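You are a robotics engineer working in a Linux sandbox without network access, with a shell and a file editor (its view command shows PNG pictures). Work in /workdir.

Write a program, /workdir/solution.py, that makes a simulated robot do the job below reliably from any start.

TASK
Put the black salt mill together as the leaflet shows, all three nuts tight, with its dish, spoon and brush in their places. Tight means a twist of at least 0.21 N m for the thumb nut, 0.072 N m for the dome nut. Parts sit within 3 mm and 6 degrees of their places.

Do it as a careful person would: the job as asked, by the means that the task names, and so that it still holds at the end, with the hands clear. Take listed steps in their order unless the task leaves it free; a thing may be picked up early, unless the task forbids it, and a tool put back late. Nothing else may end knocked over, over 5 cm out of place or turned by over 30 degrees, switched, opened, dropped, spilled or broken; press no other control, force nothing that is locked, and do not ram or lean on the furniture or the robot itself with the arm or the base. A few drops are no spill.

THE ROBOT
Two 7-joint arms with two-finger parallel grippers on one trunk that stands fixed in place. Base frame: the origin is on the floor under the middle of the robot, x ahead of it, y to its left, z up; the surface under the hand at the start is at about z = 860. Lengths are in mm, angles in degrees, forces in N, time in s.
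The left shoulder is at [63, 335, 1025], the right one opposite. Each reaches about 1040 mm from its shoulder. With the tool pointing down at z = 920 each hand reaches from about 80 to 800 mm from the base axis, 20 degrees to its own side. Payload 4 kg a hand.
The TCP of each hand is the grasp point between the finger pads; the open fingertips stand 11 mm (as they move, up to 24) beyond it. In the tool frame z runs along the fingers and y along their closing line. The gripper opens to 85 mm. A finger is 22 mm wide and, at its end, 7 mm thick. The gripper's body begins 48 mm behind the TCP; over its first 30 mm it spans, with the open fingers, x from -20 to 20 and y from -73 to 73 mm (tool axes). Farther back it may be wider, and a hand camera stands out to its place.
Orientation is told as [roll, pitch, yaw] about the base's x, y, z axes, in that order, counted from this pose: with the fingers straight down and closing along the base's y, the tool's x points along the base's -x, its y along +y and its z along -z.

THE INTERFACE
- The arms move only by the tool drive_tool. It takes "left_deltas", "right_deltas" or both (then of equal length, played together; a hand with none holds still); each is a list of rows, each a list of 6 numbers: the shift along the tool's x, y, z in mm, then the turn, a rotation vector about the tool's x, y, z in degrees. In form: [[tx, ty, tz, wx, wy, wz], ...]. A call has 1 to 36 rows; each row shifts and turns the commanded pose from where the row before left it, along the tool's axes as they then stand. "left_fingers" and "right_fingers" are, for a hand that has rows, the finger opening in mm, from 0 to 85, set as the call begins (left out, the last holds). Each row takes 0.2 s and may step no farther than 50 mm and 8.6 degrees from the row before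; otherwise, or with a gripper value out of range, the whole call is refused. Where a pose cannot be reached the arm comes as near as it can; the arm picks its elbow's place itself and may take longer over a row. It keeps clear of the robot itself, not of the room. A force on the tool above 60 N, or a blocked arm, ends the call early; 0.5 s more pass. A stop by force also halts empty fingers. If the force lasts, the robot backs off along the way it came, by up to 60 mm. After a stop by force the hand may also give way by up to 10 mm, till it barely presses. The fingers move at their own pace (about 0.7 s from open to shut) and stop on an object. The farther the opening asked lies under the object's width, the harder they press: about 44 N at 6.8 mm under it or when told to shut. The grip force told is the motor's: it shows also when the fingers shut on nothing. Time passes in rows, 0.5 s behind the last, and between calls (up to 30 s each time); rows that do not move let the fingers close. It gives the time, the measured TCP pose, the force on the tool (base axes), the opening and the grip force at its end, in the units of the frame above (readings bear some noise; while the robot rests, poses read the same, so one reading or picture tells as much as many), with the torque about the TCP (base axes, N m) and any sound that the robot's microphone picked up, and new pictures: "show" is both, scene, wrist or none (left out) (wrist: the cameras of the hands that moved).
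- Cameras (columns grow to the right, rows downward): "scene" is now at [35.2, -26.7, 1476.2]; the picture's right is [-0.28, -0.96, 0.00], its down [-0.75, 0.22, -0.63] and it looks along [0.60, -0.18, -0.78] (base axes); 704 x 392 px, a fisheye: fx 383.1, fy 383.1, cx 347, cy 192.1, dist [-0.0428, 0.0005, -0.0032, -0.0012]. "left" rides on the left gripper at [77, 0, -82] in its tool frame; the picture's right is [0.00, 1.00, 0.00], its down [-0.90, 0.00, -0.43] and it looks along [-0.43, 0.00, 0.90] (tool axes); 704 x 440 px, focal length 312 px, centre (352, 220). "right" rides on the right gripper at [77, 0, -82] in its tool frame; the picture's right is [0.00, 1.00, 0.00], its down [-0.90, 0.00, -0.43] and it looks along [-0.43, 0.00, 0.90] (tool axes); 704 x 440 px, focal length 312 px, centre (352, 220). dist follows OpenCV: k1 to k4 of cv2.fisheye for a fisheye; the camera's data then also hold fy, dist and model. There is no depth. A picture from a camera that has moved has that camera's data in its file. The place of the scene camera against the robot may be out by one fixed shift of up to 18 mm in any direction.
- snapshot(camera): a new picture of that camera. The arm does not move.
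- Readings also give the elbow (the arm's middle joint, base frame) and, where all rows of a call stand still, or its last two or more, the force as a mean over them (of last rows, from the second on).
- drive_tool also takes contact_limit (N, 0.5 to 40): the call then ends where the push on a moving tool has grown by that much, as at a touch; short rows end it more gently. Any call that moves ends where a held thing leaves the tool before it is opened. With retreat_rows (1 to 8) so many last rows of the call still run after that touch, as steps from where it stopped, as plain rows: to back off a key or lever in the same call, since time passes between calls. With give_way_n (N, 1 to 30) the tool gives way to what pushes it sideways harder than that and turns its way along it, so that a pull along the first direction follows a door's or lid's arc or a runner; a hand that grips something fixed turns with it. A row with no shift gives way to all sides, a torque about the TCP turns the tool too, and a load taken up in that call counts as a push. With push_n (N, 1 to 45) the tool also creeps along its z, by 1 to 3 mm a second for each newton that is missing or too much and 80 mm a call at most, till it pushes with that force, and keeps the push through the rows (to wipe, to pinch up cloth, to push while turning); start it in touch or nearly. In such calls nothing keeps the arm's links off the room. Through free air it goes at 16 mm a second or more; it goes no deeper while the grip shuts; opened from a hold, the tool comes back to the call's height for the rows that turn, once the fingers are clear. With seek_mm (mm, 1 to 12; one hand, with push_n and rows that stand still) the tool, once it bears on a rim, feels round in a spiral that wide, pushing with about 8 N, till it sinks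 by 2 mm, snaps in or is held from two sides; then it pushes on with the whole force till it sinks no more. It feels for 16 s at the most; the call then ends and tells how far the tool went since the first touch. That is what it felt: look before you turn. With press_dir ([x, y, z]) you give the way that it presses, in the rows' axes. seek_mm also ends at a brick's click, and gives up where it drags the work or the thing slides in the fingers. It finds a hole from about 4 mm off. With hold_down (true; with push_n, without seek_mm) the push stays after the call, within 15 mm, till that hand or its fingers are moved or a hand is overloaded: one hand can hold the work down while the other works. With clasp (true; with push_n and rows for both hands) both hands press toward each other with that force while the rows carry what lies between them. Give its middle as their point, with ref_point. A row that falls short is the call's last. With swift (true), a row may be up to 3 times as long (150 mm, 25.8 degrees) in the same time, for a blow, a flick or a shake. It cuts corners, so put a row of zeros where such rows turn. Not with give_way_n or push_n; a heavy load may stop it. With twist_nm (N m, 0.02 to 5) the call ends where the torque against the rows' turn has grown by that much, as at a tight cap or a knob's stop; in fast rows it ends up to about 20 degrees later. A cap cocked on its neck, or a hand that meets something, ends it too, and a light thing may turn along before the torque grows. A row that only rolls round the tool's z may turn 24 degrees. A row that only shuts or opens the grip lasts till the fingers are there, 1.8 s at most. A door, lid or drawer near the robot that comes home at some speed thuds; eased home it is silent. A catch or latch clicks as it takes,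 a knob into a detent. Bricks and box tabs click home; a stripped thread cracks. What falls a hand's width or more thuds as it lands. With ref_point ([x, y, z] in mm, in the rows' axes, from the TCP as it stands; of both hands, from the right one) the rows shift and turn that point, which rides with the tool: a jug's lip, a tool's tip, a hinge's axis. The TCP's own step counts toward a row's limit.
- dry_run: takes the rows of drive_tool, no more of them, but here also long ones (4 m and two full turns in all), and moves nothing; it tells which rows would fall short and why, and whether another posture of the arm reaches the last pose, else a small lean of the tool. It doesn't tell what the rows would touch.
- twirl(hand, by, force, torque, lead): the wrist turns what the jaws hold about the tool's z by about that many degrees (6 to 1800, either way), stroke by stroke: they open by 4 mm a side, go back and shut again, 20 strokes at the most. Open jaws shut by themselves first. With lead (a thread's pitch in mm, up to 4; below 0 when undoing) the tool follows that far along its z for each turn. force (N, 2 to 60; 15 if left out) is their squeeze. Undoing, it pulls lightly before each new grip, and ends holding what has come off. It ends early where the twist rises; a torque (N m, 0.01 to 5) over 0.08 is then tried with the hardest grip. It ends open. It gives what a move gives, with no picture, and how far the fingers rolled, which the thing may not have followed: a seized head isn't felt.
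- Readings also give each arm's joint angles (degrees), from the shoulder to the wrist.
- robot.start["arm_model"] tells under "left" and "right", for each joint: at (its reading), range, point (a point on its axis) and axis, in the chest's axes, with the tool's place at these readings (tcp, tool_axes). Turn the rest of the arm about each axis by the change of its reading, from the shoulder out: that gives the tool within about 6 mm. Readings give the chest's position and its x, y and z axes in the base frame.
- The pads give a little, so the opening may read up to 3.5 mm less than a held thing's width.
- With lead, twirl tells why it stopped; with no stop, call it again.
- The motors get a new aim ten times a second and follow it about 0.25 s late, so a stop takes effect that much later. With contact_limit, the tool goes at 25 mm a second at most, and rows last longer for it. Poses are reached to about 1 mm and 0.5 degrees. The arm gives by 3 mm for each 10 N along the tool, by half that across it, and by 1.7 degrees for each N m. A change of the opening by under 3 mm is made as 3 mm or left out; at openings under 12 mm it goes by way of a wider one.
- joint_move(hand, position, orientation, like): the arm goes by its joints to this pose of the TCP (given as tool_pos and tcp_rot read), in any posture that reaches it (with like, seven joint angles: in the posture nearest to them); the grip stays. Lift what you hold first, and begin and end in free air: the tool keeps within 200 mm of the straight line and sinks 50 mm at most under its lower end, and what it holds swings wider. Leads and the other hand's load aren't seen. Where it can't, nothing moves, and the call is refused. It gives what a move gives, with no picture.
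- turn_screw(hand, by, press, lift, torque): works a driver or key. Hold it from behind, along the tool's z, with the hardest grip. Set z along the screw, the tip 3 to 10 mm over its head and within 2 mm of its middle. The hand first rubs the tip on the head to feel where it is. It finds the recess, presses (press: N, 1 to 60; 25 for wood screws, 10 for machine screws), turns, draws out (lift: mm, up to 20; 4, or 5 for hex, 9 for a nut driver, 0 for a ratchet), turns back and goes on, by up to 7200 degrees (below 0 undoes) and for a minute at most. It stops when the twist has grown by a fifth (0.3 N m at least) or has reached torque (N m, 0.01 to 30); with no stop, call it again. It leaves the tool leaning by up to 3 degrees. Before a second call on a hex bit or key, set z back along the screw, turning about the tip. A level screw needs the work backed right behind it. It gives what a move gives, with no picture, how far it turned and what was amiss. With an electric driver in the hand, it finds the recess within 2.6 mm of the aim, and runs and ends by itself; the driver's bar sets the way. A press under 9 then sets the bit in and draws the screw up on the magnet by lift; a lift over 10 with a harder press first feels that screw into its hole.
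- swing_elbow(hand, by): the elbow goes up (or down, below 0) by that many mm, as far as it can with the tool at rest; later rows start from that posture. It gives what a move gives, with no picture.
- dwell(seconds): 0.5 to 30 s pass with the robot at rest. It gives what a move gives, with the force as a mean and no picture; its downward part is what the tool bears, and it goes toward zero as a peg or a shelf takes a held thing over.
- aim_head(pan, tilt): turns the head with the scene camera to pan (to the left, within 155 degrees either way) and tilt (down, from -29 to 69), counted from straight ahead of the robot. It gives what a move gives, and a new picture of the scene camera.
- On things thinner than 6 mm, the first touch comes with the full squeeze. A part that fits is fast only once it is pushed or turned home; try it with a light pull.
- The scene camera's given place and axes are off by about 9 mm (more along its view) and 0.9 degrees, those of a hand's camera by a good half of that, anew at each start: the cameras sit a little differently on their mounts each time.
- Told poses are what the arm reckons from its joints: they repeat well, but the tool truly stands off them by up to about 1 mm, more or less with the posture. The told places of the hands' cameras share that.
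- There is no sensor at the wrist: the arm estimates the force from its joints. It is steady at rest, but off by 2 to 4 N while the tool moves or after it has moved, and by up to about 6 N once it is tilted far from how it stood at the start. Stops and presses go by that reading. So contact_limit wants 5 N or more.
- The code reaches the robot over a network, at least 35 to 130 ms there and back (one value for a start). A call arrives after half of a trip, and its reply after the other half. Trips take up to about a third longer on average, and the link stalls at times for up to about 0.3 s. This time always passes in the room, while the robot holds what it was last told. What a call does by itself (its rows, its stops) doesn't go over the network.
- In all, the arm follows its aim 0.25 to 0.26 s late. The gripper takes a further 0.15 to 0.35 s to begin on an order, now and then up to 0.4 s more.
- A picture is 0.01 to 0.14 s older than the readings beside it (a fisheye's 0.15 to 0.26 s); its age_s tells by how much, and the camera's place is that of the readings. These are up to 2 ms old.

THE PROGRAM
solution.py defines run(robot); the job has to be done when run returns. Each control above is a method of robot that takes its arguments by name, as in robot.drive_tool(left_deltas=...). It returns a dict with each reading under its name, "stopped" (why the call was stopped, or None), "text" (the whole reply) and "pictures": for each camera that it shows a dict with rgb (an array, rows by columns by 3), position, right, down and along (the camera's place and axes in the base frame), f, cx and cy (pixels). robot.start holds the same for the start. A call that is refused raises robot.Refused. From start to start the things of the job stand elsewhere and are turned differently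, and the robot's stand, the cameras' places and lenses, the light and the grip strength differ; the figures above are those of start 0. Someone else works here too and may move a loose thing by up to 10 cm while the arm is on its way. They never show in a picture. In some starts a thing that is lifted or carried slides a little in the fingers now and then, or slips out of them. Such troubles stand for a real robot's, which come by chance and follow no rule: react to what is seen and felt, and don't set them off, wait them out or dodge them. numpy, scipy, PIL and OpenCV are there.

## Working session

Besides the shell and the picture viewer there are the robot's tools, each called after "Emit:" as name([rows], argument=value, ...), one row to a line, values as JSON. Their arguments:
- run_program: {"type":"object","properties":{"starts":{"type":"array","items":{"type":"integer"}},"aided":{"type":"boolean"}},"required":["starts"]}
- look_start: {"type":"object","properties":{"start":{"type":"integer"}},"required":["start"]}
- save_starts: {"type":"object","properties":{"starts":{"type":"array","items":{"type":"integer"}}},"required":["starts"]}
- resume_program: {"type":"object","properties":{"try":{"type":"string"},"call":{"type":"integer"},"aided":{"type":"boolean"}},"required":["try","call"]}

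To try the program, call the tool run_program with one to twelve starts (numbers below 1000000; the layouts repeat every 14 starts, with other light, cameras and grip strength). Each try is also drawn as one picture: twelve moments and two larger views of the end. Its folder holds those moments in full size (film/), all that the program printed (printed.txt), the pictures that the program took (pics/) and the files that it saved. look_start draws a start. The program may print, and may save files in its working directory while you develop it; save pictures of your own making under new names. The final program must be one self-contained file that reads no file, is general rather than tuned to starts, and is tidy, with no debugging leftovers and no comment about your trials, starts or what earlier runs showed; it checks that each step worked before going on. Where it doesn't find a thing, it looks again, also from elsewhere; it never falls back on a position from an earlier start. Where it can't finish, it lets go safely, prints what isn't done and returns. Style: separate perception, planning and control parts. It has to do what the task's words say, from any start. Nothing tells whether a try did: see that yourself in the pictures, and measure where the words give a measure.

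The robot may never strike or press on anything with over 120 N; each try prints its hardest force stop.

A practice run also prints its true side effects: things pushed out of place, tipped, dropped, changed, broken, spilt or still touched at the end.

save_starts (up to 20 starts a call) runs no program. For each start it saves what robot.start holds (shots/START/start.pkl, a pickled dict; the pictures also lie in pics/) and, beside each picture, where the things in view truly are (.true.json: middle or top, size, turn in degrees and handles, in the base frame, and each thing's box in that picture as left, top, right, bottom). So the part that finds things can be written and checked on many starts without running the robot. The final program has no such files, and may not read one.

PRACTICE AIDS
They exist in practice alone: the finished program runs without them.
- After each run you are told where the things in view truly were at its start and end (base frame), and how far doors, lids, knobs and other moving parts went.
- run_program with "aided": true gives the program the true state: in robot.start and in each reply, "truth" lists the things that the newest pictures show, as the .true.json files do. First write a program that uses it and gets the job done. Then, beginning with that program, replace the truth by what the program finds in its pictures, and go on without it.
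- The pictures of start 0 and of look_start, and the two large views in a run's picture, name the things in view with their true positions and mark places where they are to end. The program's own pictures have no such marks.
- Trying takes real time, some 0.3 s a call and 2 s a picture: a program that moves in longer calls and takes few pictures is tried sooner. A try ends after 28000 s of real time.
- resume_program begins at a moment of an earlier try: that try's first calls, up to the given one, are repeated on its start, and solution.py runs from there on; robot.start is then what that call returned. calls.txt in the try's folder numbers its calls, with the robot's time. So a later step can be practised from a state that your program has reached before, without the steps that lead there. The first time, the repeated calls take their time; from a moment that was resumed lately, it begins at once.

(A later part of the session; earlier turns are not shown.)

```bash
cd /workdir && ls -la . src dev dev/cache runs | head -150 && wc -l src/*.py
```

```text
.:
total 92
drwxr-xr-x  8 agent agent  4096 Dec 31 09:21 .
drwxr-xr-x 22 root  root   4096 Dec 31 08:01 ..
drwxr-xr-x  3 agent agent  4096 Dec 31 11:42 dev
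drwxr-xr-x  2 agent agent  4096 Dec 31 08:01 pics
drwxr-xr-x 23 agent agent  4096 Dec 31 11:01 runs
drwxr-xr-x 36 agent agent  4096 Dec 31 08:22 shots
-rw-r--r--  1 agent agent 55024 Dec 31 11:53 solution.py
drwxr-xr-x  2 agent agent  4096 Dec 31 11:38 src
drwxr-xr-x  3 agent agent  4096 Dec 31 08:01 start0

dev:
total 4612
drwxr-xr-x 3 agent agent    4096 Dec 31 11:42 .
drwxr-xr-x 8 agent agent    4096 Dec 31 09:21 ..
-rw-r--r-- 1 agent agent    3902 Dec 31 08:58 ba0.py
-rw-r--r-- 1 agent agent    1690 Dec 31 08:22 base.py
-rwxr-xr-x 1 agent agent     135 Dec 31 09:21 build.sh
drwxr-xr-x 2 agent agent    4096 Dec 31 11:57 cache
-rw-r--r-- 1 agent agent    1735 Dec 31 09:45 hough.py
-rw-r--r-- 1 agent agent     760 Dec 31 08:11 listtruth.py
-rw-r--r-- 1 agent agent    4082 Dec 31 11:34 load.py
-rw-r--r-- 1 agent agent 1741968 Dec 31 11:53 m.png
-rw-r--r-- 1 agent agent 2789133 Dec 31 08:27 m2.png
-rw-r--r-- 1 agent agent     705 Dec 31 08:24 mont.py
-rw-r--r-- 1 agent agent     588 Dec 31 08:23 p1.py
-rw-r--r-- 1 agent agent    1367 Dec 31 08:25 p2.py
-rw-r--r-- 1 agent agent     968 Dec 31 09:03 p3.py
-rw-r--r-- 1 agent agent     114 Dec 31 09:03 p3b.py
-rw-r--r-- 1 agent agent    2470 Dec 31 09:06 p4.py
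-rw-r--r-- 1 agent agent   55024 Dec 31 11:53 sol.py
-rw-r--r-- 1 agent agent     772 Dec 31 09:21 t1.py
-rw-r--r-- 1 agent agent     540 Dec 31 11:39 t10.py
-rw-r--r-- 1 agent agent     887 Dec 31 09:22 t2.py
-rw-r--r-- 1 agent agent    1014 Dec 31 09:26 t3.py
-rw-r--r-- 1 agent agent     571 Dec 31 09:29 t4.py
-rw-r--r-- 1 agent agent     255 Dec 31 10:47 t5.py
-rw-r--r-- 1 agent agent     442 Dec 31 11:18 t6.py
-rw-r--r-- 1 agent agent     937 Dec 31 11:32 t7.py
-rw-r--r-- 1 agent agent     618 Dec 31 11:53 t8.py
-rw-r--r-- 1 agent agent    1021 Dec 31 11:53 t9.py
-rw-r--r-- 1 agent agent     447 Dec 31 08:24 tri.py
-rw-r--r-- 1 agent agent    3513 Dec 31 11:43 tune.py
-rw-r--r-- 1 agent agent    4997 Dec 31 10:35 x0.py
-rw-r--r-- 1 agent agent    1664 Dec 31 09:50 x1.py
-rw-r--r-- 1 agent agent    2957 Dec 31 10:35 x2.py
-rw-r--r-- 1 agent agent    2307 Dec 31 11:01 x3.py

dev/cache:
total 17824
drwxr-xr-x 2 agent agent    4096 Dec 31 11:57 .
drwxr-xr-x 3 agent agent    4096 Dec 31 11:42 ..
-rw-r--r-- 1 agent agent  437265 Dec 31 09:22 005_start13.pkl
-rw-r--r-- 1 agent agent  231185 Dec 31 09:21 006_start0.pkl
-rw-r--r-- 1 agent agent  225425 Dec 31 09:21 006_start1.pkl
-rw-r--r-- 1 agent agent  313841 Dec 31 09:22 006_start10.pkl
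-rw-r--r-- 1 agent agent  351665 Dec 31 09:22 006_start11.pkl
-rw-r--r-- 1 agent agent  258305 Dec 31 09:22 006_start12.pkl
-rw-r--r-- 1 agent agent  311249 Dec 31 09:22 006_start2.pkl
-rw-r--r-- 1 agent agent  245057 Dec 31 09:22 006_start3.pkl
-rw-r--r-- 1 agent agent  340529 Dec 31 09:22 006_start5.pkl
-rw-r--r-- 1 agent agent  262433 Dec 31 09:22 006_start6.pkl
-rw-r--r-- 1 agent agent  326177 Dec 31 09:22 006_start7.pkl
-rw-r--r-- 1 agent agent  326417 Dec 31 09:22 006_start8.pkl
-rw-r--r-- 1 agent agent  320033 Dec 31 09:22 006_start9.pkl
-rw-r--r-- 1 agent agent  316913 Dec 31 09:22 007_start9.pkl
-rw-r--r-- 1 agent agent  274001 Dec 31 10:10 008_start4.pkl
-rw-r--r-- 1 agent agent     940 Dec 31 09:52 cal_s4.pkl
-rw-r--r-- 1 agent agent   25044 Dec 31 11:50 cand0.pkl
-rw-r--r-- 1 agent agent   23764 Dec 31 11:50 cand1.pkl
-rw-r--r-- 1 agent agent   23752 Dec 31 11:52 cand10.pkl
-rw-r--r-- 1 agent agent   21911 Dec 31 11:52 cand11.pkl
-rw-r--r-- 1 agent agent   24674 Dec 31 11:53 cand12.pkl
-rw-r--r-- 1 agent agent   21353 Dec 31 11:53 cand13.pkl
-rw-r--r-- 1 agent agent   22096 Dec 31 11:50 cand2.pkl
-rw-r--r-- 1 agent agent   23024 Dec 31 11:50 cand3.pkl
-rw-r--r-- 1 agent agent   21913 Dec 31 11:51 cand4.pkl
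-rw-r--r-- 1 agent agent   23561 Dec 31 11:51 cand5.pkl
-rw-r--r-- 1 agent agent   23372 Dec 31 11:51 cand6.pkl
-rw-r--r-- 1 agent agent   23940 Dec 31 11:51 cand7.pkl
-rw-r--r-- 1 agent agent   22830 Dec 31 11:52 cand8.pkl
-rw-r--r-- 1 agent agent   23564 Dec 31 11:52 cand9.pkl
-rw-r--r-- 1 agent agent 9542262 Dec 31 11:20 colours.npy
-rw-r--r-- 1 agent agent  269398 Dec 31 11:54 found0.pkl
-rw-r--r-- 1 agent agent  268016 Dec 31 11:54 found1.pkl
-rw-r--r-- 1 agent agent  276362 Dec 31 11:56 found10.pkl
-rw-r--r-- 1 agent agent  262270 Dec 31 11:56 found11.pkl
-rw-r--r-- 1 agent agent  265558 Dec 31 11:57 found12.pkl
-rw-r--r-- 1 agent agent  243306 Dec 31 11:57 found13.pkl
-rw-r--r-- 1 agent agent  259582 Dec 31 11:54 found2.pkl
-rw-r--r-- 1 agent agent  243306 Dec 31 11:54 found3.pkl
-rw-r--r-- 1 agent agent  268994 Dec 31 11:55 found4.pkl
-rw-r--r-- 1 agent agent  257542 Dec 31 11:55 found5.pkl
-rw-r--r-- 1 agent agent  272954 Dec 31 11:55 found6.pkl
-rw-r--r-- 1 agent agent  271582 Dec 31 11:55 found7.pkl
-rw-r--r-- 1 agent agent  258910 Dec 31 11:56 found8.pkl
-rw-r--r-- 1 agent agent  263936 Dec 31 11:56 found9.pkl
-rw-r--r-- 1 agent agent    2471 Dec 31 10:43 mill2_s4.pkl
-rw-r--r-- 1 agent agent    1290 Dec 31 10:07 mill_s4.pkl
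-rw-r--r-- 1 agent agent    2654 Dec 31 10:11 parts_s4.pkl
-rw-r--r-- 1 agent agent    7326 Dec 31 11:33 slabs.pkl
-rw-r--r-- 1 agent agent   37151 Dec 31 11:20 upright.pkl

runs:
total 92
drwxr-xr-x 23 agent agent 4096 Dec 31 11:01 .
drwxr-xr-x  8 agent agent 4096 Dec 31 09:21 ..
drwxr-xr-x  4 agent agent 4096 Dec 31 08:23 003_start1
drwxr-xr-x  4 agent agent 4096 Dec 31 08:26 004_start15
drwxr-xr-x  4 agent agent 4096 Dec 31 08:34 005_start13
drwxr-xr-x  4 agent agent 4096 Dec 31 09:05 006_start0
drwxr-xr-x  4 agent agent 4096 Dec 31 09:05 006_start1
drwxr-xr-x  4 agent agent 4096 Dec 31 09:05 006_start10
drwxr-xr-x  4 agent agent 4096 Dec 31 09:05 006_start11
drwxr-xr-x  4 agent agent 4096 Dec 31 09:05 006_start12
drwxr-xr-x  4 agent agent 4096 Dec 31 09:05 006_start2
drwxr-xr-x  4 agent agent 4096 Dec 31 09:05 006_start3
drwxr-xr-x  4 agent agent 4096 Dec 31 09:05 006_start5
drwxr-xr-x  4 agent agent 4096 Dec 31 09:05 006_start6
drwxr-xr-x  4 agent agent 4096 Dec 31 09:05 006_start7
drwxr-xr-x  4 agent agent 4096 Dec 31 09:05 006_start8
drwxr-xr-x  4 agent agent 4096 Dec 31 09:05 006_start9
drwxr-xr-x  4 agent agent 4096 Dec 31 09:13 007_start9
drwxr-xr-x  4 agent agent 4096 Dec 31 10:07 008_start4
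drwxr-xr-x  4 agent agent 4096 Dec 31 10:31 009_start4
drwxr-xr-x  4 agent agent 4096 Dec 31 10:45 010_start4
drwxr-xr-x  4 agent agent 4096 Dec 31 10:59 011_start4
drwxr-xr-x  4 agent agent 4096 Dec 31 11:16 012_start4

src:
total 80
drwxr-xr-x 2 agent agent  4096 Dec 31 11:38 .
drwxr-xr-x 8 agent agent  4096 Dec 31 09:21 ..
-rw-r--r-- 1 agent agent   461 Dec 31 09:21 00_head.py
-rw-r--r-- 1 agent agent  2412 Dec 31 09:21 10_geometry.py
-rw-r--r-- 1 agent agent  9941 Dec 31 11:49 20_solids.py
-rw-r--r-- 1 agent agent  3441 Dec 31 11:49 22_parts.py
-rw-r--r-- 1 agent agent  2072 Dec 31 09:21 25_gripper.py
-rw-r--r-- 1 agent agent 11430 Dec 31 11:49 30_camera.py
-rw-r--r-- 1 agent agent  4035 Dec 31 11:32 34_fit.py
-rw-r--r-- 1 agent agent  4317 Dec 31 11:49 36_bench.py
-rw-r--r-- 1 agent agent 13923 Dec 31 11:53 38_detect.py
-rw-r--r-- 1 agent agent  2992 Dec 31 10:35 60_arm.py
   16 src/00_head.py
  104 src/10_geometry.py
  239 src/20_solids.py
   78 src/22_parts.py
   50 src/25_gripper.py
  229 src/30_camera.py
   84 src/34_fit.py
   94 src/36_bench.py
  263 src/38_detect.py
   87 src/60_arm.py
 1244 total
```

```bash
cd /workdir && cat src/00_head.py src/10_geometry.py src/20_solids.py
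```

```text
"""Puts the black salt mill together as its leaflet shows.

The file has five parts: geometry and shapes, perception, planning, control,
and the job that ties them together. Lengths are in mm, angles in degrees.
"""

import itertools
from dataclasses import dataclass, field
from functools import cached_property, lru_cache

import cv2
import numpy as np
from scipy import ndimage
from scipy.spatial import cKDTree
from scipy.spatial.transform import Rotation

# =============================================================================
# Geometry
# =============================================================================

X, Y, Z = np.eye(3)
SIDE = {"left": 1, "right": -1}


def sin(angle):
    return np.sin(np.radians(angle))


def cos(angle):
    return np.cos(np.radians(angle))


def norm(vectors):
    return np.linalg.norm(vectors, axis=-1)


def unit(vectors):
    vectors = np.asarray(vectors, float)
    return vectors / np.maximum(norm(vectors), 1e-9)[..., None]


def dot(a, b):
    return (a * b).sum(-1)


def wrap(angle, period=360.0):
    return (angle + period / 2) % period - period / 2


def heading(vector):
    return np.degrees(np.arctan2(vector[1], vector[0]))


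def level(angle):
    """The horizontal unit vector with this heading."""
    return np.array([cos(angle), sin(angle), 0.0])


def angle_between(a, b):
    return np.degrees(np.arccos(np.clip(dot(unit(a), unit(b)), -1, 1)))


def turn(rotation_vector):
    return cv2.Rodrigues(np.radians(np.asarray(rotation_vector, float)))[0]


def turn_vector(matrix):
    return Rotation.from_matrix(matrix).as_rotvec(degrees=True)


def swing(a, b):
    """The smallest rotation that takes direction a to direction b."""
    axis = np.cross(a, b)
    if norm(axis) < 1e-9:
        axis = np.cross(a, X if abs(a[0]) < 0.9 else Y)
    return turn(unit(axis) * angle_between(a, b))


def grid(*axes):
    return np.stack(np.meshgrid(*axes, indexing="ij"), -1).reshape(-1, len(axes)).astype(float)


class Pose:
    """A rigid placement: rotation R, then shift p."""

    def __init__(self, p=(0, 0, 0), R=None):
        self.p = np.array(p, float)
        self.R = np.eye(3) if R is None else R

    def __matmul__(self, other):
        return Pose(self.R @ other.p + self.p, self.R @ other.R)

    def __call__(self, points):
        return np.asarray(points) @ self.R.T + self.p

    def local(self, points):
        return (np.asarray(points) - self.p) @ self.R

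    def inverse(self):
        return Pose(-self.p @ self.R, self.R.T)

    def shifted(self, shift):
        return Pose(self.p + shift, self.R)

    def turned(self, R, about):
        return Pose(R @ (self.p - about) + about, R @ self.R)

    @property
    def x(self):
        return self.R[:, 0]

    @property
    def y(self):
        return self.R[:, 1]

    @property
    def z(self):
        return self.R[:, 2]


# =============================================================================
# Shapes
# =============================================================================
# A solid gives its edges as rows of (point, tangent, normal, other normal,
# sharp) and its skin as rows of (point, normal, material).

WALNUT, BLACK, BRASS, STEEL, GLASS, PALE, TABLE = range(7)


def spread(length, step):
    """Evenly spaced fractions of a length, about one step apart."""
    count = max(1, round(length / step))
    return (np.arange(count) + 0.5) / count


class Lathe:
    """A solid of revolution. The (radius, height) outline runs counter-clockwise."""

    FACET = 10.0
    SHARP = 40.0

    def __init__(self, material, outline, at=(0, 0)):
        self.material = material
        self.outline = np.array(outline, float)
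        self.at = np.array([*at, 0.0])
        self.sides = np.roll(self.outline, -1, 0) - self.outline
        self.normals = unit(self.sides[:, ::-1] * [1, -1])

    @staticmethod
    def _spin(pair, angles):
        return np.c_[pair[0] * cos(angles), pair[0] * sin(angles), np.full(len(angles), pair[1])]

    def edges(self, step):
        rows = []
        facets = np.arange(0, 360, self.FACET)
        for corner, side, normal, before in zip(self.outline, self.sides, self.normals,
                                                np.roll(self.normals, 1, 0)):
            if corner[0] > 0:
                a = 360 * spread(2 * np.pi * corner[0], step)
                sharp = np.full(len(a), angle_between(normal, before) > self.SHARP)
                rows.append(np.c_[self._spin(corner, a) + self.at, self._spin((1, 0), a + 90),
                                  self._spin(before, a), self._spin(normal, a), sharp])
            if side[1] and corner[0] + side[0] / 2 > 0:
                for part in spread(norm(side), step):
                    rows.append(np.c_[self._spin(corner + part * side, facets) + self.at,
                                      self._spin(unit(side), facets),
                                      self._spin(normal, facets - self.FACET / 2),
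                                      self._spin(normal, facets + self.FACET / 2), 0 * facets])
        return np.vstack(rows)

    def skin(self, step):
        rows = []
        for corner, side, normal in zip(self.outline, self.sides, self.normals):
            for point in corner + spread(norm(side), step)[:, None] * side:
                if point[0] > 0:
                    a = 360 * spread(2 * np.pi * point[0], step)
                    rows.append(np.c_[self._spin(point, a) + self.at, self._spin(normal, a),
                                      np.full(len(a), self.material)])
        return np.vstack(rows)

    def contains(self, points):
        radius, height = norm(points[:, :2] - self.at[:2]), points[:, 2]
        inside = np.zeros(len(points), bool)
        for (r, z), (dr, dz) in zip(self.outline, self.sides):
            if dz:
                inside ^= ((z > height) != (z + dz > height)) & (radius < r + (height - z) * dr / dz)
        return inside


def tube(material, outer, inner, bottom, top, at=(0, 0)):
    return Lathe(material, [(inner, bottom), (outer, bottom), (outer, top), (inner, top)], at)


class Block:
    """A box along the axes; each hole is a solid cut out of it from face to face.

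    Rounded edges show farther inside, by the bevel.
    """

    def __init__(self, material, low, high, holes=(), bevel=0.2):
        self.material, self.bevel = material, bevel
        self.middle = (np.array(high) + low) / 2
        self.half = (np.array(high) - low) / 2
        self.holes = holes

    def edges(self, step):
        rows = []
        for (a, b, c), s, t in itertools.product(((X, Y, Z), (Y, Z, X), (Z, X, Y)), (-1, 1), (-1, 1)):
            along = 2 * spread(2 * self.half @ a, step)[:, None] - 1
            points = self.middle + (self.half - self.bevel) * (along * a + s * b + t * c)
            rows.append(np.c_[points, np.tile([*a, *(s * b), *(t * c), 1], (len(points), 1))])
        for hole in self.holes:
            rims = hole.edges(step)
            rims = rims[np.abs(rims[:, 5]) < 0.5]
            rims[:, [6, 7, 9, 10]] *= -1
            rows.append(rims)
        return np.vstack(rows)

    def skin(self, step):
        rows = []
        for axis, sign in itertools.product(range(3), (-1, 1)):
            spans = [[sign] if k == axis else 2 * spread(2 * self.half[k], step) - 1 for k in range(3)]
            points = self.middle + self.half * grid(*spans)
            normal = sign * np.eye(3)[axis]
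            points = points[self.contains(points - 0.1 * normal)]
            rows.append(np.c_[points, np.tile([*normal, self.material], (len(points), 1))])
        return np.vstack(rows)

    def contains(self, points):
        inside = (np.abs(points - self.middle) < self.half).all(1)
        for hole in self.holes:
            inside &= ~hole.contains(points)
        return inside


class Warped:
    """A solid that is stretched and turned by a matrix, then shifted."""

    def __init__(self, solid, matrix, shift):
        self.solid, self.material = solid, solid.material
        self.matrix, self.inverse, self.shift = np.array(matrix, float), np.linalg.inv(matrix), shift

    def edges(self, step):
        rows = self.solid.edges(step)
        return np.c_[rows[:, :3] @ self.matrix.T + self.shift, unit(rows[:, 3:6] @ self.matrix.T),
                     unit(rows[:, 6:9] @ self.inverse), unit(rows[:, 9:12] @ self.inverse), rows[:, 12]]

    def skin(self, step):
        rows = self.solid.skin(step)
        return np.c_[rows[:, :3] @ self.matrix.T + self.shift, unit(rows[:, 3:6] @ self.inverse), rows[:, 6]]

    def contains(self, points):
        return self.solid.contains((points - self.shift) @ self.inverse.T)


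class Shape:
    """The solids of one thing, in its own frame: z up from the middle of its foot.

    It looks the same after a turn by its period about z (0 if it is round), and upside
    down if it is reversible. Its own hole in a board takes it in by the depth sunk.
    """

    def __init__(self, *solids, step=2.0, period=0, reversible=False, sunk=0):
        self.solids, self.material = solids, solids[0].material
        self.step, self.period, self.reversible, self.sunk = step, period, reversible, sunk

    def _uncovered(self, rows_of, outward):
        kept = []
        for solid in self.solids:
            rows = rows_of(solid)
            for other in self.solids:
                if other is not solid:
                    rows = rows[~other.contains(rows[:, :3] + 0.7 * outward(rows))]
            kept.append(rows)
        return np.vstack(kept)

    @cached_property
    def edges(self):
        return self._uncovered(lambda s: s.edges(self.step), lambda r: unit(r[:, 6:9] + r[:, 9:12]))

    @cached_property
    def skin(self):
        return self._uncovered(lambda s: s.skin(1.5 * self.step), lambda r: r[:, 3:6])

    @cached_property
    def cloud(self):
        return np.vstack([self.skin[:, :3], self.edges[self.edges[:, 12] > 0, :3]])

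    @cached_property
    def low(self):
        return self.edges[:, :3].min(0)

    @cached_property
    def high(self):
        return self.edges[:, :3].max(0)

    @cached_property
    def middle(self):
        return (self.low + self.high) / 2

    @cached_property
    def radius(self):
        return norm(self.cloud - self.middle).max()

    @cached_property
    def _voxels(self):
        cell = self.step / 3
        counts = np.ceil((self.high - self.low) / cell).astype(int)
        centres = self.low + cell * (grid(*map(np.arange, counts)) + 0.5)
        filled = np.zeros(len(centres), bool)
        for solid in self.solids:
            if solid.material != GLASS:
                filled |= solid.contains(centres)
        return cell, np.pad(filled.reshape(counts), 1)

    def hides(self, points, eye):
        """Which points the opaque solids hide from the eye (all in the shape's frame)."""
        cell, filled = self._voxels
        rays = unit(eye - points)
        enter, leave = box_span(points - self.middle, rays, (self.high - self.low) / 2)
        enter, leave = np.maximum(enter, 1.0), np.minimum(leave, norm(eye - points))
        hidden = enter < leave
        if hidden.any():
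            length = (leave - enter)[hidden]
            depth = enter[hidden, None] + length[:, None] * spread(length.max(), self.step)
            cells = (points[hidden, None] + depth[..., None] * rays[hidden, None] - self.low) / cell + 1
            hidden[hidden] = filled[tuple(cells.astype(int).T)].any(0)
        return hidden

    def outline(self, eye):
        """The edges that show from the eye, and which of them border on the background."""
        edges = self.edges
        sight = eye - edges[:, :3]
        first, second = dot(edges[:, 6:9], sight) > 0, dot(edges[:, 9:12], sight) > 0
        shown = (first != second) | (first & (edges[:, 12] > 0))
        edges, rim = edges[shown], (first != second)[shown]
        lifted = edges[:, :3] + 0.4 * self.step * unit(edges[:, 6:9] + edges[:, 9:12])
        free = ~self.hides(lifted, eye)
        return edges[free], rim[free]

    def face(self, eye):
        """The skin that shows from the eye."""
        skin = self.skin[dot(self.skin[:, 3:6], unit(eye - self.skin[:, :3])) > 0.3]
        return skin[~self.hides(skin[:, :3] + 0.4 * self.step * skin[:, 3:6], eye)]


def box_span(origins, rays, half):
    """How far along each ray it enters and leaves a box about the origin."""
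    rays = np.where(np.abs(rays) < 1e-9, 1e-9, rays)
    a, b = (-half - origins) / rays, (half - origins) / rays
    return np.minimum(a, b).max(-1), np.maximum(a, b).min(-1)


def box_gap(points, half):
    """How far each point is from a box about the origin; below zero inside it."""
    beyond = np.abs(points) - half
    return norm(np.maximum(beyond, 0)) + np.minimum(beyond.max(-1), 0)
```

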